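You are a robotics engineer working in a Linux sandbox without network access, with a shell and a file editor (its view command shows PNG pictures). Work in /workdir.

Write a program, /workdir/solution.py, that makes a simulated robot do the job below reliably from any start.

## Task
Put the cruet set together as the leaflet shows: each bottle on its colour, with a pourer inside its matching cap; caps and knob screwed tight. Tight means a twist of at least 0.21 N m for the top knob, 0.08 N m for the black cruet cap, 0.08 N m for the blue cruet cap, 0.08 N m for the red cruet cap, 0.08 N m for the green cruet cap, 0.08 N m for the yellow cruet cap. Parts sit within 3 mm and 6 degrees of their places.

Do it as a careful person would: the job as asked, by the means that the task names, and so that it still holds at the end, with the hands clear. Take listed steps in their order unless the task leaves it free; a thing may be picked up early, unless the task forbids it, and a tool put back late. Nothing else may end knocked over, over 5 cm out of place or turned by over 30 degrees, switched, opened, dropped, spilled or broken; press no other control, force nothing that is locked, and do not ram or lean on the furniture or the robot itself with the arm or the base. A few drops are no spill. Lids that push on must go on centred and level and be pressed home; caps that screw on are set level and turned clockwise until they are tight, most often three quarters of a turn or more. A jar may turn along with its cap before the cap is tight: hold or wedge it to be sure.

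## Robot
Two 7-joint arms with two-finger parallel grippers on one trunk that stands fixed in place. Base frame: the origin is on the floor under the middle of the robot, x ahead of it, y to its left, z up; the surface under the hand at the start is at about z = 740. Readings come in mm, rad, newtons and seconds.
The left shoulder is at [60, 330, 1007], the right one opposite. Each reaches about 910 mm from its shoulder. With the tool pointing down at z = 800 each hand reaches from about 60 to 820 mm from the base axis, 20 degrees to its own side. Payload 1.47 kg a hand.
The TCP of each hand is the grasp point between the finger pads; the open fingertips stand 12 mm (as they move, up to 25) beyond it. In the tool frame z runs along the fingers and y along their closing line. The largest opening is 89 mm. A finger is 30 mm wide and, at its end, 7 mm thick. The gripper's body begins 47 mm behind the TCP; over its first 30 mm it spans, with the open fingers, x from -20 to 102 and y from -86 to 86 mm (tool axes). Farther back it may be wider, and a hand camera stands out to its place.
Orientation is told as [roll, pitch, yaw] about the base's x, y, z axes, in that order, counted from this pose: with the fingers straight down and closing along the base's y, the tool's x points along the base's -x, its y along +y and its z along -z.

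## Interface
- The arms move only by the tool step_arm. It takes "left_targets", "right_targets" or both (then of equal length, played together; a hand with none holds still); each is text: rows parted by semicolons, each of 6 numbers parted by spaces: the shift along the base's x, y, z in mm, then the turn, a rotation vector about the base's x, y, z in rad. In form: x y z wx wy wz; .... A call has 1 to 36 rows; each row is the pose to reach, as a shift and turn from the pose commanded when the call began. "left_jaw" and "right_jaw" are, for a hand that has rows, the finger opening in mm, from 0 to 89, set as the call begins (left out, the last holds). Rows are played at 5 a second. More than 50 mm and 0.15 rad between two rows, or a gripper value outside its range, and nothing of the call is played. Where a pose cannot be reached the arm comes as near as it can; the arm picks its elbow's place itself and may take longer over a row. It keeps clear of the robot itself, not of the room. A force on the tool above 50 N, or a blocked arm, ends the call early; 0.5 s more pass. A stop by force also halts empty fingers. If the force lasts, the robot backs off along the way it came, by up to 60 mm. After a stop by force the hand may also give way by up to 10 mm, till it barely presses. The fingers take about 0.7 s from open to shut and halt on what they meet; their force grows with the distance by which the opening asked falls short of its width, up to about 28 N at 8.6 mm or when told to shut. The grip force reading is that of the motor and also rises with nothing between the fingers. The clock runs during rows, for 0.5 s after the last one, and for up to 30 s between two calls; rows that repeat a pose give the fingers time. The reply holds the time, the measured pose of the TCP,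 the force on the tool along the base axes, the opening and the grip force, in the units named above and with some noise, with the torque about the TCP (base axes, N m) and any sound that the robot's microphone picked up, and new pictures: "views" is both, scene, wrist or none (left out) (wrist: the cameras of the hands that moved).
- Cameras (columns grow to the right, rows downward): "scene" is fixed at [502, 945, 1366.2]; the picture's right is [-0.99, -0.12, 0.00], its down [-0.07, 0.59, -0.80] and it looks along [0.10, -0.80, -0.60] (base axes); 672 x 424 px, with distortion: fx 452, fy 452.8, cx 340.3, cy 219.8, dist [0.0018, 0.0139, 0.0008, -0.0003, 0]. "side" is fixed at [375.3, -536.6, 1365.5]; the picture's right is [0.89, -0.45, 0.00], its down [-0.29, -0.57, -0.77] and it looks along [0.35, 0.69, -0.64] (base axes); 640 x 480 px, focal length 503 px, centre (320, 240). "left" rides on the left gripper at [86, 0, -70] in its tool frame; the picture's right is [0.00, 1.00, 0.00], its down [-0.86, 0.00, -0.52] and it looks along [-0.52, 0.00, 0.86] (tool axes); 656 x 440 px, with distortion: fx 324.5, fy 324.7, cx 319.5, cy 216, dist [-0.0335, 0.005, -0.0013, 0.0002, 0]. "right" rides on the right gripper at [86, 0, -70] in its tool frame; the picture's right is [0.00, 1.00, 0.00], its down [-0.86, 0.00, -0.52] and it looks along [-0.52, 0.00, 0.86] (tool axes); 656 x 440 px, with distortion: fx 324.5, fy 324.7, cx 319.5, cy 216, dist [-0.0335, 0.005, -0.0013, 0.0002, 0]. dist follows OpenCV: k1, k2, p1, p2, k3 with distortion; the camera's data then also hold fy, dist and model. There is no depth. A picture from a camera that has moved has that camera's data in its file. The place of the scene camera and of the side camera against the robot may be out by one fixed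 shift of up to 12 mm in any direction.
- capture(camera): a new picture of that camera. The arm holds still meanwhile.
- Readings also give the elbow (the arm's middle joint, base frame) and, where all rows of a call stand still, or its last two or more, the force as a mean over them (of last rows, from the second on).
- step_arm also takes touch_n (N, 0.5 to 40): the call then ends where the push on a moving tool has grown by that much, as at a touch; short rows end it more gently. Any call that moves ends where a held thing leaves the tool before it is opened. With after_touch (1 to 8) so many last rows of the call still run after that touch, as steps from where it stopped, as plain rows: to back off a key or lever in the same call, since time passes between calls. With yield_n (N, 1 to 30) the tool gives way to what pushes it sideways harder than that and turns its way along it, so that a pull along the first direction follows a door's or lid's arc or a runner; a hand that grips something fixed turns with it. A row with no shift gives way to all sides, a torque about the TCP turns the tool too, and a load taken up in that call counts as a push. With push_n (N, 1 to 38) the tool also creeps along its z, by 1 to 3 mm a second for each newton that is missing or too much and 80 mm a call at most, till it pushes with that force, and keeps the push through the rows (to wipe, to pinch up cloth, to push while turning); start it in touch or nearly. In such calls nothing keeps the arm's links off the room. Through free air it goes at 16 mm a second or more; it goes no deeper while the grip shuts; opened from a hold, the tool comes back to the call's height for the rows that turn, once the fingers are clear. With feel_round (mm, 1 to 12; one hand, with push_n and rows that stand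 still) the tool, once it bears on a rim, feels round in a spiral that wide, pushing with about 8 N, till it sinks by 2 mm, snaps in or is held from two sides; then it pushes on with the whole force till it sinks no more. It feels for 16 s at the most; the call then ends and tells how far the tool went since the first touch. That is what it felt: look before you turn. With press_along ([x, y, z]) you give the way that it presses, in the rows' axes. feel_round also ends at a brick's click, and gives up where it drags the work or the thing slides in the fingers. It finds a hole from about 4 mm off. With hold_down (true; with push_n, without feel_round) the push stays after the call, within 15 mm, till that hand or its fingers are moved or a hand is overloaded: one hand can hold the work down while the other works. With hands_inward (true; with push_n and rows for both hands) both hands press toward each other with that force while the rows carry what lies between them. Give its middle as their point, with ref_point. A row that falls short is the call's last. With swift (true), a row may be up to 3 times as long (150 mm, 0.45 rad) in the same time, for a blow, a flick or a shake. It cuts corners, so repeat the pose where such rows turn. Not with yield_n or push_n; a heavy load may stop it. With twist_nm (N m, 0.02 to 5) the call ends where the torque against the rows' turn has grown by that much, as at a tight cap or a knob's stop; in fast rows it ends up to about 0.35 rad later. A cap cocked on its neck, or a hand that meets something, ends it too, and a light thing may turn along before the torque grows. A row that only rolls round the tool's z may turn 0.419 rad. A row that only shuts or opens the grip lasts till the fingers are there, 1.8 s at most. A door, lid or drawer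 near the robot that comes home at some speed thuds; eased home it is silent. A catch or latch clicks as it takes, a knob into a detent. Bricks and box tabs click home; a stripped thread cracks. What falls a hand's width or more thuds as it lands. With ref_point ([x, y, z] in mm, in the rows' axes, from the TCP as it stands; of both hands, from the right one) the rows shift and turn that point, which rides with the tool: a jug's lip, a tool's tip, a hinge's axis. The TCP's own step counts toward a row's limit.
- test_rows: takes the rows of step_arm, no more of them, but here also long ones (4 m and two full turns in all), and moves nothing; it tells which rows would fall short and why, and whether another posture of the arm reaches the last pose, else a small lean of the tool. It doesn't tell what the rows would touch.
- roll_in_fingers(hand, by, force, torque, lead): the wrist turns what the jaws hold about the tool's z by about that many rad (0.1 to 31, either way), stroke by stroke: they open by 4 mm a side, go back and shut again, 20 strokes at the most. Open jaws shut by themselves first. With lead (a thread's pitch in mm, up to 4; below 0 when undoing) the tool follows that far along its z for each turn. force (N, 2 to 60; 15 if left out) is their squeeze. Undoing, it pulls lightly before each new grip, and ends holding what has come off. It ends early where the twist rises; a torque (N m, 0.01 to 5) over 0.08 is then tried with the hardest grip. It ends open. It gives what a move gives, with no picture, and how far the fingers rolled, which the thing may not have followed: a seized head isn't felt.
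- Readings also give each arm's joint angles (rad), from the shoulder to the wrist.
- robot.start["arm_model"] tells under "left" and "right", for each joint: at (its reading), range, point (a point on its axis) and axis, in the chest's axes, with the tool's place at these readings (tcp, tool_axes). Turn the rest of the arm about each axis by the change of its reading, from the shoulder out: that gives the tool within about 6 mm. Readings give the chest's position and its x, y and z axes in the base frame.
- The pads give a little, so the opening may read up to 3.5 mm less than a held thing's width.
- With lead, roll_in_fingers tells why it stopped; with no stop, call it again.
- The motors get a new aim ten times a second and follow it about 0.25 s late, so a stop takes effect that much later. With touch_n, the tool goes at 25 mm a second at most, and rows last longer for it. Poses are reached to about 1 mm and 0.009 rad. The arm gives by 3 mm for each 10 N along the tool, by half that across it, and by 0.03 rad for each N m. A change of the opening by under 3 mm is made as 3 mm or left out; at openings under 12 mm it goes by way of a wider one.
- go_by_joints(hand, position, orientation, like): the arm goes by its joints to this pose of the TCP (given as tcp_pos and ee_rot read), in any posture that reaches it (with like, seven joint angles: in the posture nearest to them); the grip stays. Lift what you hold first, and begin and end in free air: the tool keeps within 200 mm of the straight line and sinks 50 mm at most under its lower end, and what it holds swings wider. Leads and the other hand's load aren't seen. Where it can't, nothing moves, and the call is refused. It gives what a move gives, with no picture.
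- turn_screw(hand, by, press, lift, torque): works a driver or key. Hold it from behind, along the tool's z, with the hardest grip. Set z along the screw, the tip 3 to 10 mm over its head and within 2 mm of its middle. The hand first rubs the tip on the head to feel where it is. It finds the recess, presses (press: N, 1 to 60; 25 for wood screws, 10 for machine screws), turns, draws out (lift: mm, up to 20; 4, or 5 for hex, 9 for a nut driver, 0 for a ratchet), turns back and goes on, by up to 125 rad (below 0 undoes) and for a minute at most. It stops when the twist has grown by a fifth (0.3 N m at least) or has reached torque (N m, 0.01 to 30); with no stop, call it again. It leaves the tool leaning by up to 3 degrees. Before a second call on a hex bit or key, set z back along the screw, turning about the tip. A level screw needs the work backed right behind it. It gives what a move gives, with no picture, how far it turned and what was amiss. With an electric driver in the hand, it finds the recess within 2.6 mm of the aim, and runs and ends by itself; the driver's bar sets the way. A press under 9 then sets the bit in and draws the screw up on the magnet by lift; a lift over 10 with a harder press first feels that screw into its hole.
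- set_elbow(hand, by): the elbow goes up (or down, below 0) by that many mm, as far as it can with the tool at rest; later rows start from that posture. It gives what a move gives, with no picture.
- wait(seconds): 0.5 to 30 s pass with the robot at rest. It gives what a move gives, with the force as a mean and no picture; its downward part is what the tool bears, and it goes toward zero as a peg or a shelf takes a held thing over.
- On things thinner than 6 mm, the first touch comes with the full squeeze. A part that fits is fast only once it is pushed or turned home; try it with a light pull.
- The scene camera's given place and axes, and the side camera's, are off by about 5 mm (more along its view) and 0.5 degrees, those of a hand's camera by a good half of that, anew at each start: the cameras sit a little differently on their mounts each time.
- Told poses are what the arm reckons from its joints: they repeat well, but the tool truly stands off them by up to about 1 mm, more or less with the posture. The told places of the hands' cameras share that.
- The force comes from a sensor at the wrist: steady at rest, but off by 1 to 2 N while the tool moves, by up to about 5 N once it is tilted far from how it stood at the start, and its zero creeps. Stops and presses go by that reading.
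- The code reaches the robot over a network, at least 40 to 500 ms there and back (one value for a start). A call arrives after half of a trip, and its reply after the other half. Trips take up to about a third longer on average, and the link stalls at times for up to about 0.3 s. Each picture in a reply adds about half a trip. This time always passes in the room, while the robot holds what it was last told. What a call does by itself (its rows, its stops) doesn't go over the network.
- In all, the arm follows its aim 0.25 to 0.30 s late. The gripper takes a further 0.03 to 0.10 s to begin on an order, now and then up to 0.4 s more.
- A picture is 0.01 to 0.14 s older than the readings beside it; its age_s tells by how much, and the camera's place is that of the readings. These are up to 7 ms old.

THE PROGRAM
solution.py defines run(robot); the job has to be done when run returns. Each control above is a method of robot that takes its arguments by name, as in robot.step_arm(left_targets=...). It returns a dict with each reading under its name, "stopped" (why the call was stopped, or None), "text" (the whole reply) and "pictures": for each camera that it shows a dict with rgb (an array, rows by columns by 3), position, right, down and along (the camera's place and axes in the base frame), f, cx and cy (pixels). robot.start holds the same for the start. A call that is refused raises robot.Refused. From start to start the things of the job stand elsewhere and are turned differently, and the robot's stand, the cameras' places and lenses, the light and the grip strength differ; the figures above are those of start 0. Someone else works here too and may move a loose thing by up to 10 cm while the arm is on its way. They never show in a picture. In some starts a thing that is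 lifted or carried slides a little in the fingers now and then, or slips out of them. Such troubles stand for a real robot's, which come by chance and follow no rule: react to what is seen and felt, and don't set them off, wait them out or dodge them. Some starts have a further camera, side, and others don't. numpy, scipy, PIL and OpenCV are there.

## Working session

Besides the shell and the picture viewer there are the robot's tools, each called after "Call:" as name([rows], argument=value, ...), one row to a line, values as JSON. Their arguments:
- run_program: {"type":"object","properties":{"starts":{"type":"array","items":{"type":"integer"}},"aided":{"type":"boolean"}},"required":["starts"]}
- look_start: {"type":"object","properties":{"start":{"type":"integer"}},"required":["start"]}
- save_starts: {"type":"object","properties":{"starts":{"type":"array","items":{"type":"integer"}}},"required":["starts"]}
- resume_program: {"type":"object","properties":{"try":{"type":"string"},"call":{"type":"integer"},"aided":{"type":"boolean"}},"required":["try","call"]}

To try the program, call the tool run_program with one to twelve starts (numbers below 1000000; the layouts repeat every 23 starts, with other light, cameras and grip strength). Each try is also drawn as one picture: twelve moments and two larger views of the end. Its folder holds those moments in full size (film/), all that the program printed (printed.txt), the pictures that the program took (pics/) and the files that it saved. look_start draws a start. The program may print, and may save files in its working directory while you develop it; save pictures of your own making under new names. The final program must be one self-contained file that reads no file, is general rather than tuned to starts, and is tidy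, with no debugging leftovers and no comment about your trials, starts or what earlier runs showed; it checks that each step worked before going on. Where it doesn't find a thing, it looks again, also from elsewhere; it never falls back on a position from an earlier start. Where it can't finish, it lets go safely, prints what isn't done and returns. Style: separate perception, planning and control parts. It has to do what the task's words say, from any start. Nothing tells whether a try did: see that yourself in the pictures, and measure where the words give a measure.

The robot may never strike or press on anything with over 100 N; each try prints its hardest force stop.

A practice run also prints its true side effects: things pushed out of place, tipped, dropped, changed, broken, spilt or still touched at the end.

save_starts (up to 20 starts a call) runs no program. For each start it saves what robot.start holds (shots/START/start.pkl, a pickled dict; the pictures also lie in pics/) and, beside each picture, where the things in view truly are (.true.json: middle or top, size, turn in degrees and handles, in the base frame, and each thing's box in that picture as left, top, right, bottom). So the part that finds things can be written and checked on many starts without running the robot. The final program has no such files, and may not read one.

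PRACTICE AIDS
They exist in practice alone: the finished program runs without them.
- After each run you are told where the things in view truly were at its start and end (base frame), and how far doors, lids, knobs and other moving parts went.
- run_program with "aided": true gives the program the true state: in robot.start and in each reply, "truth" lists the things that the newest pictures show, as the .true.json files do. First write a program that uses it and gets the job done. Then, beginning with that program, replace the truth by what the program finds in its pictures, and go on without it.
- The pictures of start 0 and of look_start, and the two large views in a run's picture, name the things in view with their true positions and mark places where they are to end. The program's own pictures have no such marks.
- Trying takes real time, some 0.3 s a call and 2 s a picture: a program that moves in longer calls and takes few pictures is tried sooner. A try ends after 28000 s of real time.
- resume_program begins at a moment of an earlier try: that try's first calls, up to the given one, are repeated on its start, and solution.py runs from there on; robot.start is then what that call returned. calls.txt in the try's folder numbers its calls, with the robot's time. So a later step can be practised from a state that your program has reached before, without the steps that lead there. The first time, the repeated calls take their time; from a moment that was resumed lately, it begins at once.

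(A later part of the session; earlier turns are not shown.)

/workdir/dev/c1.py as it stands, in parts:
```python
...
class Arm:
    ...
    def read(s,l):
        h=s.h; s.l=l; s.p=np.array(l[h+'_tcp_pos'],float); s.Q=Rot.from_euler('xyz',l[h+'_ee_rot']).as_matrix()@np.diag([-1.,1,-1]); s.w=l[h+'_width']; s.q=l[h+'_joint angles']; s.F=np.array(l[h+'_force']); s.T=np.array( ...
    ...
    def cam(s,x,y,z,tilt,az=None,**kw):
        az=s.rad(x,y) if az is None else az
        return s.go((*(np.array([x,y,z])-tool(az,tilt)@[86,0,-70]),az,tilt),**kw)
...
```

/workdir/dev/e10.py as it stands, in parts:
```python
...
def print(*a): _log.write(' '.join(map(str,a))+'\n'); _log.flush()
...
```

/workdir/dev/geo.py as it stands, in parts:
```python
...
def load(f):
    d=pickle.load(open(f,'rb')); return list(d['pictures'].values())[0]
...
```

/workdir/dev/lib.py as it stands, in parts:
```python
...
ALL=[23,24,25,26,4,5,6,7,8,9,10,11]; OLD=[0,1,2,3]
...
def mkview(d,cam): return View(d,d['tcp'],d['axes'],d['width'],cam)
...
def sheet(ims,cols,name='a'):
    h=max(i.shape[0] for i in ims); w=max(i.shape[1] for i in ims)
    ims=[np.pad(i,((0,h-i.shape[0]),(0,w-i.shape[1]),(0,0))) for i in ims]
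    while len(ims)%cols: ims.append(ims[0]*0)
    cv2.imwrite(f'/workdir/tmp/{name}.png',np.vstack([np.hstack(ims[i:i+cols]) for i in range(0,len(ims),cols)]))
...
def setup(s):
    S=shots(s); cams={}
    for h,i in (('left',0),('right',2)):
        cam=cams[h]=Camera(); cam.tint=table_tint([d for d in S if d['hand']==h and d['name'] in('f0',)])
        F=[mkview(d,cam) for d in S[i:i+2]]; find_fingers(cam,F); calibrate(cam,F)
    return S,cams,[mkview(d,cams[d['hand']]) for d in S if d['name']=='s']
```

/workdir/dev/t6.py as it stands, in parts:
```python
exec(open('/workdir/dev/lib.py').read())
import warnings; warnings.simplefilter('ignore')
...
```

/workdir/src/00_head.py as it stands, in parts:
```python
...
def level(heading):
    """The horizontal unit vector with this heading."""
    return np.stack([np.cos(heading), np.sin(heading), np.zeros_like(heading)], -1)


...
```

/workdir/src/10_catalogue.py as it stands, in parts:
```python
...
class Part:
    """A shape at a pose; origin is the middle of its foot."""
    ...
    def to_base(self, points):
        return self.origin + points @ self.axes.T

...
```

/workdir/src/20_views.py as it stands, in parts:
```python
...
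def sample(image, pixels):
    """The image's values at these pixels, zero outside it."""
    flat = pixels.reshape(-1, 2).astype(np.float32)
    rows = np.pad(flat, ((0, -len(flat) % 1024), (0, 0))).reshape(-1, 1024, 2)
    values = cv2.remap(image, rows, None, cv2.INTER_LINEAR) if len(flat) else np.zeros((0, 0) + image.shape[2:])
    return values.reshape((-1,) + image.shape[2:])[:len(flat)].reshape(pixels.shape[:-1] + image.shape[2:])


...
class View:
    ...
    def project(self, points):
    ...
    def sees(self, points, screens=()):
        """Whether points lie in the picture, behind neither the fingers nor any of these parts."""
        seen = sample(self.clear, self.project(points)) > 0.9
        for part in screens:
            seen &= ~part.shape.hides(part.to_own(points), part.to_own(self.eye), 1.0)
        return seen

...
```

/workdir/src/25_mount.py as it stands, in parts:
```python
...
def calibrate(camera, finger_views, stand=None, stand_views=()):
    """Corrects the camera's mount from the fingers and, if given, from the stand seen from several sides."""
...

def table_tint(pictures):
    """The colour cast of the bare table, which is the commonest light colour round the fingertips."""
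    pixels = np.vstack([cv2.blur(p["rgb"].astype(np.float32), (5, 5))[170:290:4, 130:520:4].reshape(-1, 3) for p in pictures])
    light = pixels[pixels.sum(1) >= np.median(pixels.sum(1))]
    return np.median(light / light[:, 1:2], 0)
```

View /workdir/tmp/a.png

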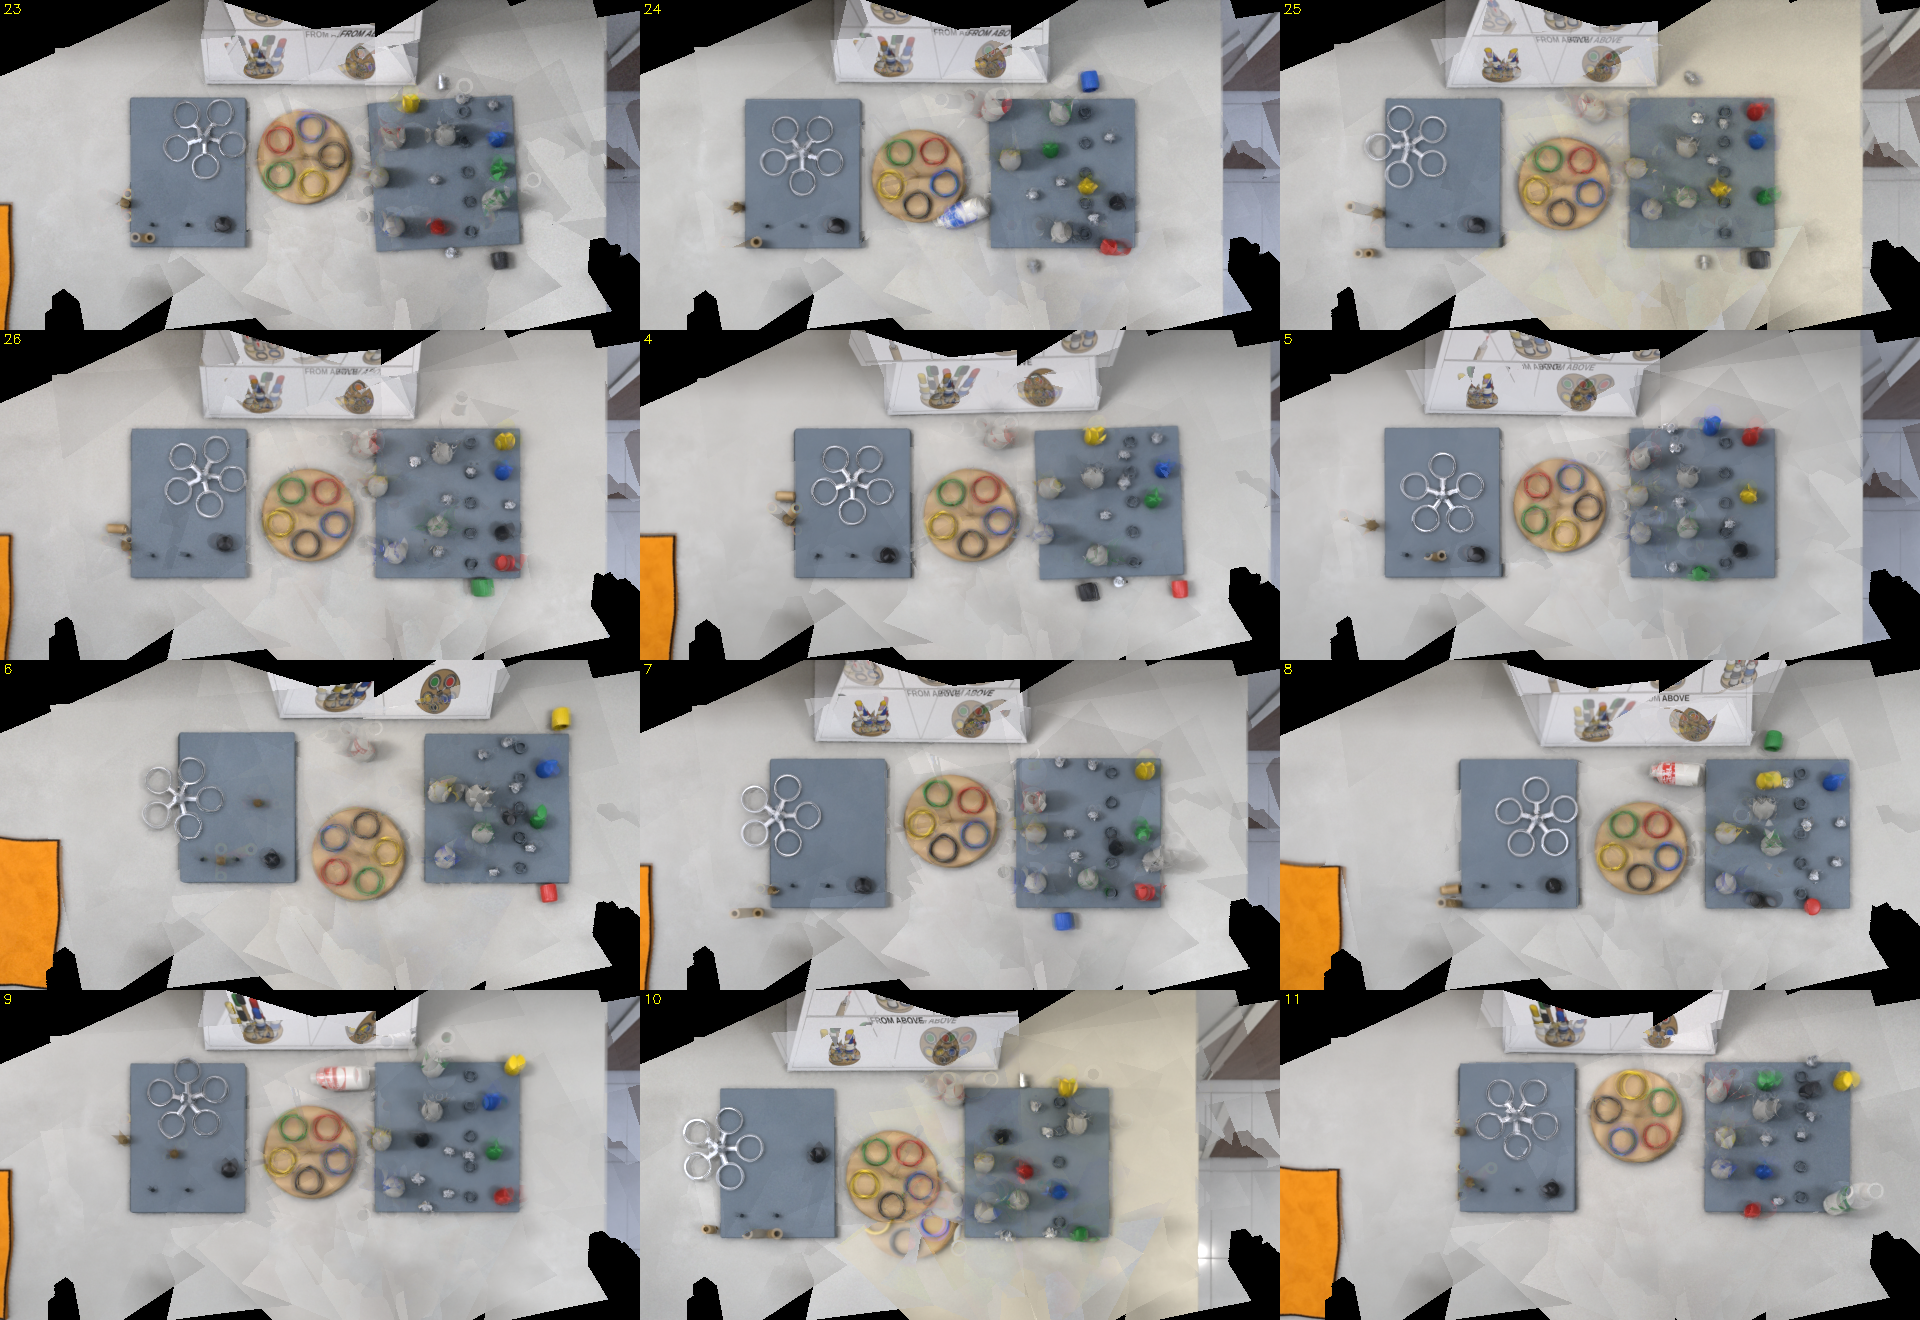

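```bash
cd /workdir && python - <<'E'
p='src/25_mount.py'; s=open(p).read()
s=s[:s.index('def table_tint')]+'''def table_tint(view):
    """The camera's colour cast, from the bare strip of table in front of the robot."""
    strip = np.array(list(product(range(330, 420, 5), range(-200, 500, 5), [TABLE])))
    colours = view.colours(strip[view.sees(strip)]) * view.camera.tint
    return np.median(colours / (colours[:, 1:2] + 1e-6), 0)


'''
open(p,'w').write(s)
p='dev/lib.py'; s=open(p).read()
s=s.replace("; cam.tint=table_tint([d for d in S if d['hand']==h and d['name'] in('f0',)])","").replace("calibrate(cam,F)\n","calibrate(cam,F); cam.tint=table_tint(F[0])\n")
open(p,'w').write(s)
E
cat > dev/t7.py <<'E'
exec(open('/workdir/dev/lib.py').read())
import warnings; warnings.simplefilter('ignore')
from scipy.optimize import minimize
S,cams,V=setup(26)
def mos(P,V):
    L=[]
    for v in V:
        c=v.colours(P); c[~v.sees(P)]=np.nan; L.append(c)
    return np.array(L)
def lp(p,a=(10,110,1.),b=(400,20,-1.)):
    A,B=np.meshgrid(np.arange(*a),np.arange(*b),indexing='ij'); return np.dstack([p[0]+A*np.cos(p[1]*DEG),B,740+A*np.sin(p[1]*DEG)])
def cost(p):
    L=mos(lp(p),V).mean(-1); return np.nanmean(np.nanvar(L,0,ddof=1))
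best=min((cost((x,a)),x,a) for x in range(776,800,2) for a in range(40,86,3)); print(best)
r=minimize(cost,best[1:],method='Nelder-Mead',options=dict(xatol=.1,fatol=1e-5,initial_simplex=np.array(best[1:])+[[0,0],[1,0],[0,1]])); print(r.x,r.fun)
f=lambda m:(255*np.clip(np.nan_to_num(np.nanmedian(m,0))*.75,0,1)**.8)[...,::-1].astype(np.uint8).copy()
a=f(mos(lp(r.x,(230,-20,-.5),(440,-40,-.5)),V))
X,Y=np.meshgrid(np.arange(780,450,-.5),np.arange(580,-240,-.5),indexing='ij'); b=f(mos(np.dstack([X,Y,X*0+750]),V))
for im in (a,b): im[::100,::4]=(0,255,255); im[::4,::100]=(0,255,255)
sheet([a,b],1)
E
time python dev/t7.py
```

```text
(np.float32(0.0062719155), 784, 61)
[783.01  60.23] 0.006187169812619686
real	0m14.886s
user	0m13.987s
sys	0m1.226s
```

View /workdir/tmp/a.png

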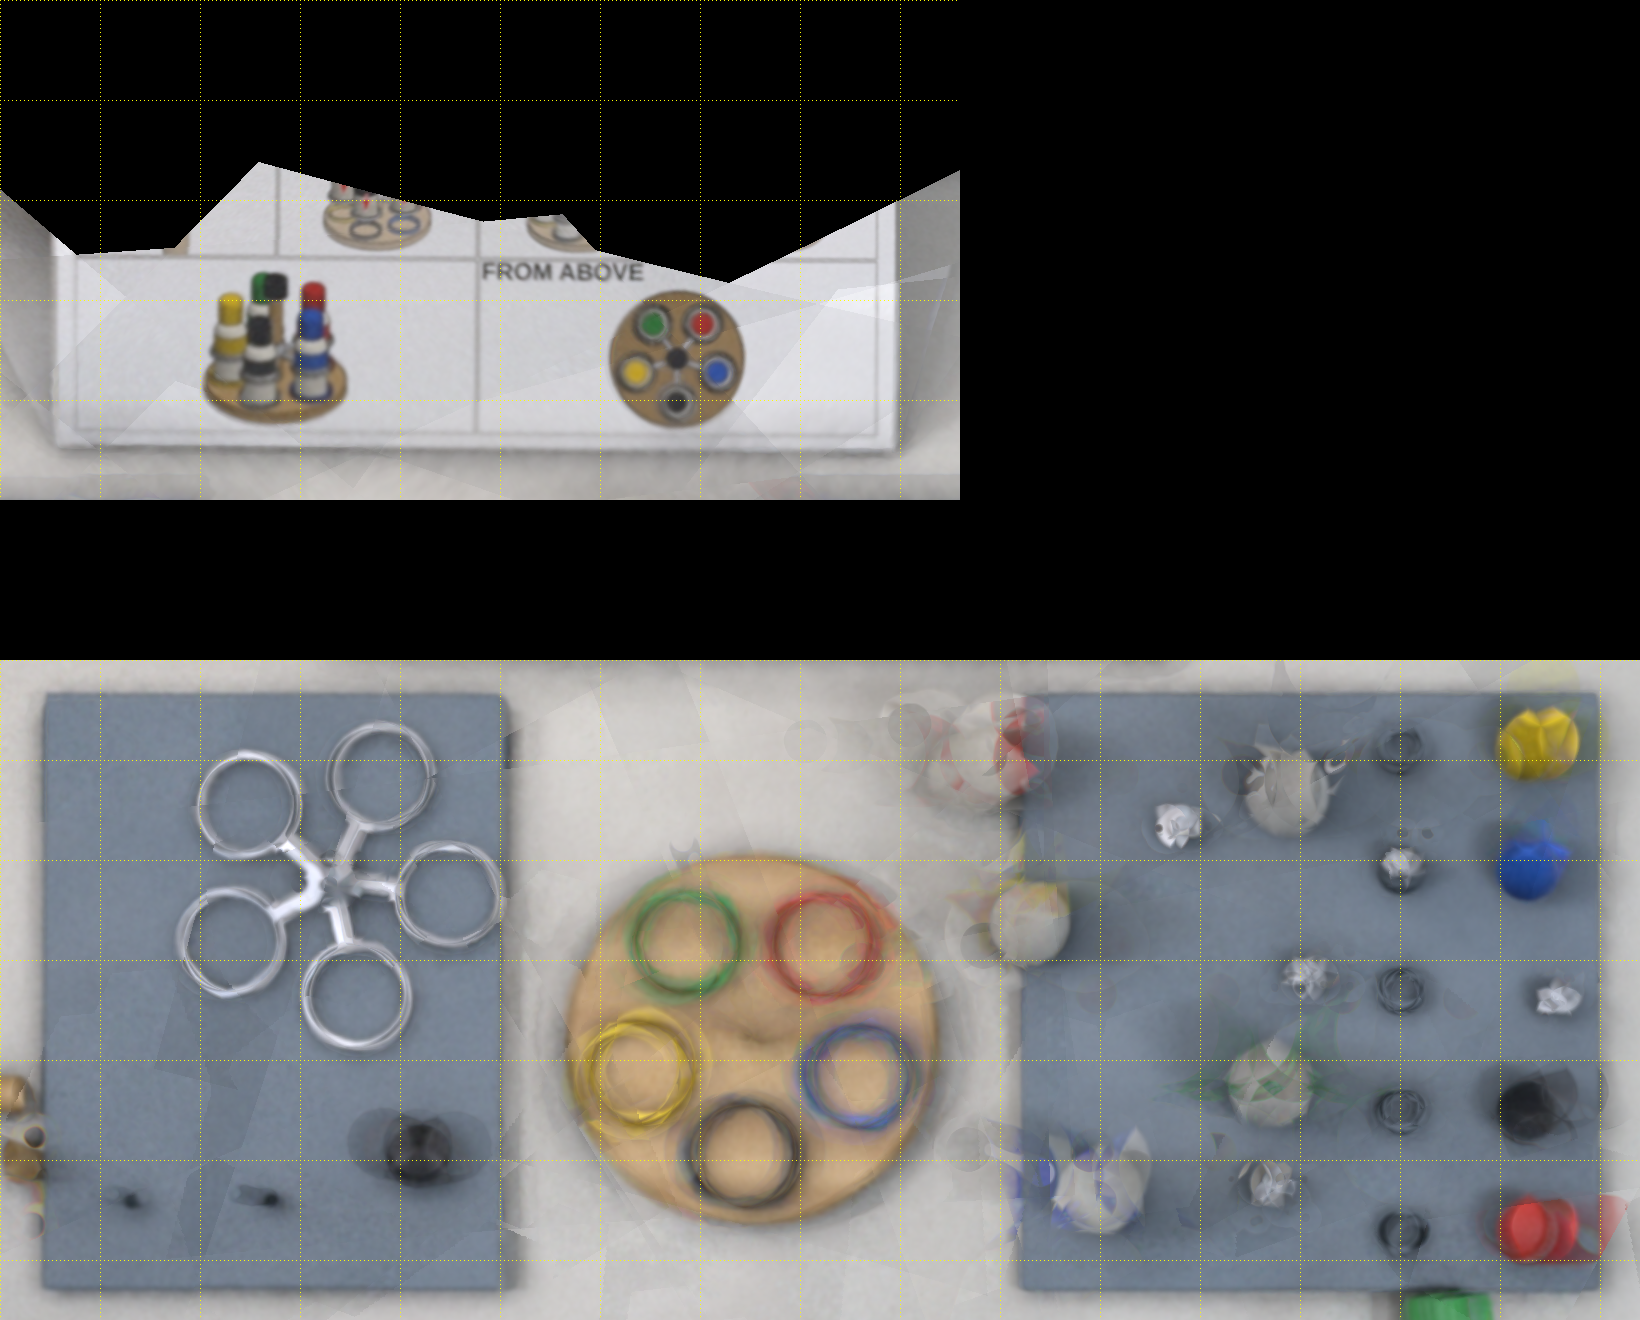

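```bash
cd /workdir && cat > dev/t8.py <<'E'
exec(open('/workdir/dev/lib.py').read())
CAL=pickle.load(open('/workdir/data/cal.pkl','rb'))
X,Y=np.meshgrid(np.arange(330,780,6.),np.arange(-330,700,6.),indexing='ij'); P=np.dstack([X,Y,X*0+745]).reshape(-1,3)
for s in ALL:
    S,cams,V=setup(s); out=[]
    for W in (V[:6],V[6:]):
        g=[1]
        for a,b in zip(W,W[1:]):
            m=a.sees(P)&b.sees(P); f=lambda v:sample(v.picture['rgb'].astype(np.float32),v.project(P[m]))[:,1]+1
            g.append(g[-1]*np.median(f(b)/f(a)))
        out+=g
    print(s,np.array(out))
for s in ALL:
    S,cams,V=setup(s); st=Part(STAND,*CAL[s][2:]); v=mkview(S[10],cams['left']); ring=25.7*level(np.arange(0,6.28,.2))+[0,0,23]
    print(s,*[np.median(v.colours(st.to_base(SLOTS[i]+ring)),0) for i in range(5)],np.median(v.colours(st.to_base(SLOTS+[0,0,16])),0))
E
time python dev/t8.py
```

```text
23 [1.   1.03 1.05 1.01 1.12 1.02 1.   1.01 1.02 1.09 1.09 1.05]
24 [1.   0.82 0.96 1.04 0.91 0.91 1.   0.98 0.92 1.06 0.85 0.95]
25 [1.   0.96 0.99 1.1  1.09 0.98 1.   0.89 1.01 1.1  1.03 0.96]
26 [1.   0.99 0.92 0.97 0.9  0.99 1.   0.94 0.97 1.03 1.07 1.  ]
4 [1.   0.98 1.09 1.09 1.02 1.06 1.   1.03 1.07 1.   0.92 1.02]
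5 [1.   0.98 1.06 0.98 1.07 1.   1.   0.98 0.97 1.03 0.9  0.9 ]
6 [1.   1.1  0.99 1.12 1.05 1.08 1.   0.89 0.96 0.95 1.03 1.02]
7 [1.   1.05 1.01 1.12 1.12 0.94 1.   1.   1.06 0.98 0.92 0.92]
8 [1.   0.95 0.87 0.88 0.81 0.97 1.   0.97 1.05 1.02 1.01 0.99]
9 [1.   0.95 0.84 0.98 1.   0.98 1.   0.9  0.89 0.98 1.   0.93]
10 [1.   0.93 0.96 1.07 1.03 1.   1.   0.89 0.98 0.98 1.06 1.02]
11 [1.   0.98 0.92 0.92 0.92 0.94 1.   0.98 0.96 1.01 1.04 1.06]
23 [0.31 0.47 1.  ] [1.04 0.45 0.39] [0.57 0.89 0.62] [1.28 1.08 0.35] [0.24 0.22 0.21] [0.96 0.79 0.6 ]
24 [0.26 0.45 0.97] [1.02 0.29 0.25] [0.41 0.73 0.43] [1.34 1.15 0.57] [0.41 0.42 0.44] [0.9  0.72 0.53]
25 [0.28 0.48 1.02] [1.04 0.33 0.3 ] [0.4  0.73 0.43] [1.34 1.13 0.48] [0.37 0.38 0.41] [0.94 0.75 0.57]
26 [0.33 0.49 1.  ] [1.12 0.37 0.32] [0.48 0.79 0.49] [1.38 1.19 0.5 ] [0.36 0.36 0.39] [0.96 0.79 0.56]
4 [0.29 0.47 0.99] [1.04 0.37 0.32] [0.49 0.76 0.48] [1.39 1.2  0.54] [0.36 0.37 0.41] [0.97 0.8  0.58]
5 [0.4  0.55 1.1 ] [1.12 0.51 0.47] [0.58 0.91 0.65] [1.27 1.07 0.39] [0.36 0.36 0.38] [1.   0.81 0.6 ]
6 [0.46 0.59 1.09] [1.14 0.52 0.52] [0.33 0.72 0.41] [1.28 1.07 0.27] [0.33 0.3  0.29] [1.01 0.82 0.6 ]
7 [0.28 0.46 0.99] [1.05 0.3  0.26] [0.37 0.75 0.4 ] [1.38 1.17 0.46] [0.4  0.41 0.46] [0.97 0.79 0.58]
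8 [0.29 0.46 0.97] [1.03 0.36 0.28] [0.51 0.74 0.43] [1.35 1.14 0.44] [0.36 0.35 0.35] [0.99 0.8  0.55]
9 [0.29 0.45 0.96] [1.03 0.3  0.24] [0.41 0.74 0.43] [1.35 1.15 0.53] [0.39 0.39 0.41] [0.92 0.72 0.51]
10 [0. 0. 0.] [0.92 0.3  0.27] [0.4  0.75 0.46] [1.25 1.07 0.37] [0. 0. 0.] [0.77 0.61 0.43]
11 [0.51 0.65 1.19] [0.99 0.32 0.29] [0.4  0.78 0.42] [1.35 1.13 0.41] [0.53 0.49 0.48] [1.06 0.87 0.66]
real	0m7.505s
user	0m7.458s
sys	0m0.449s
```

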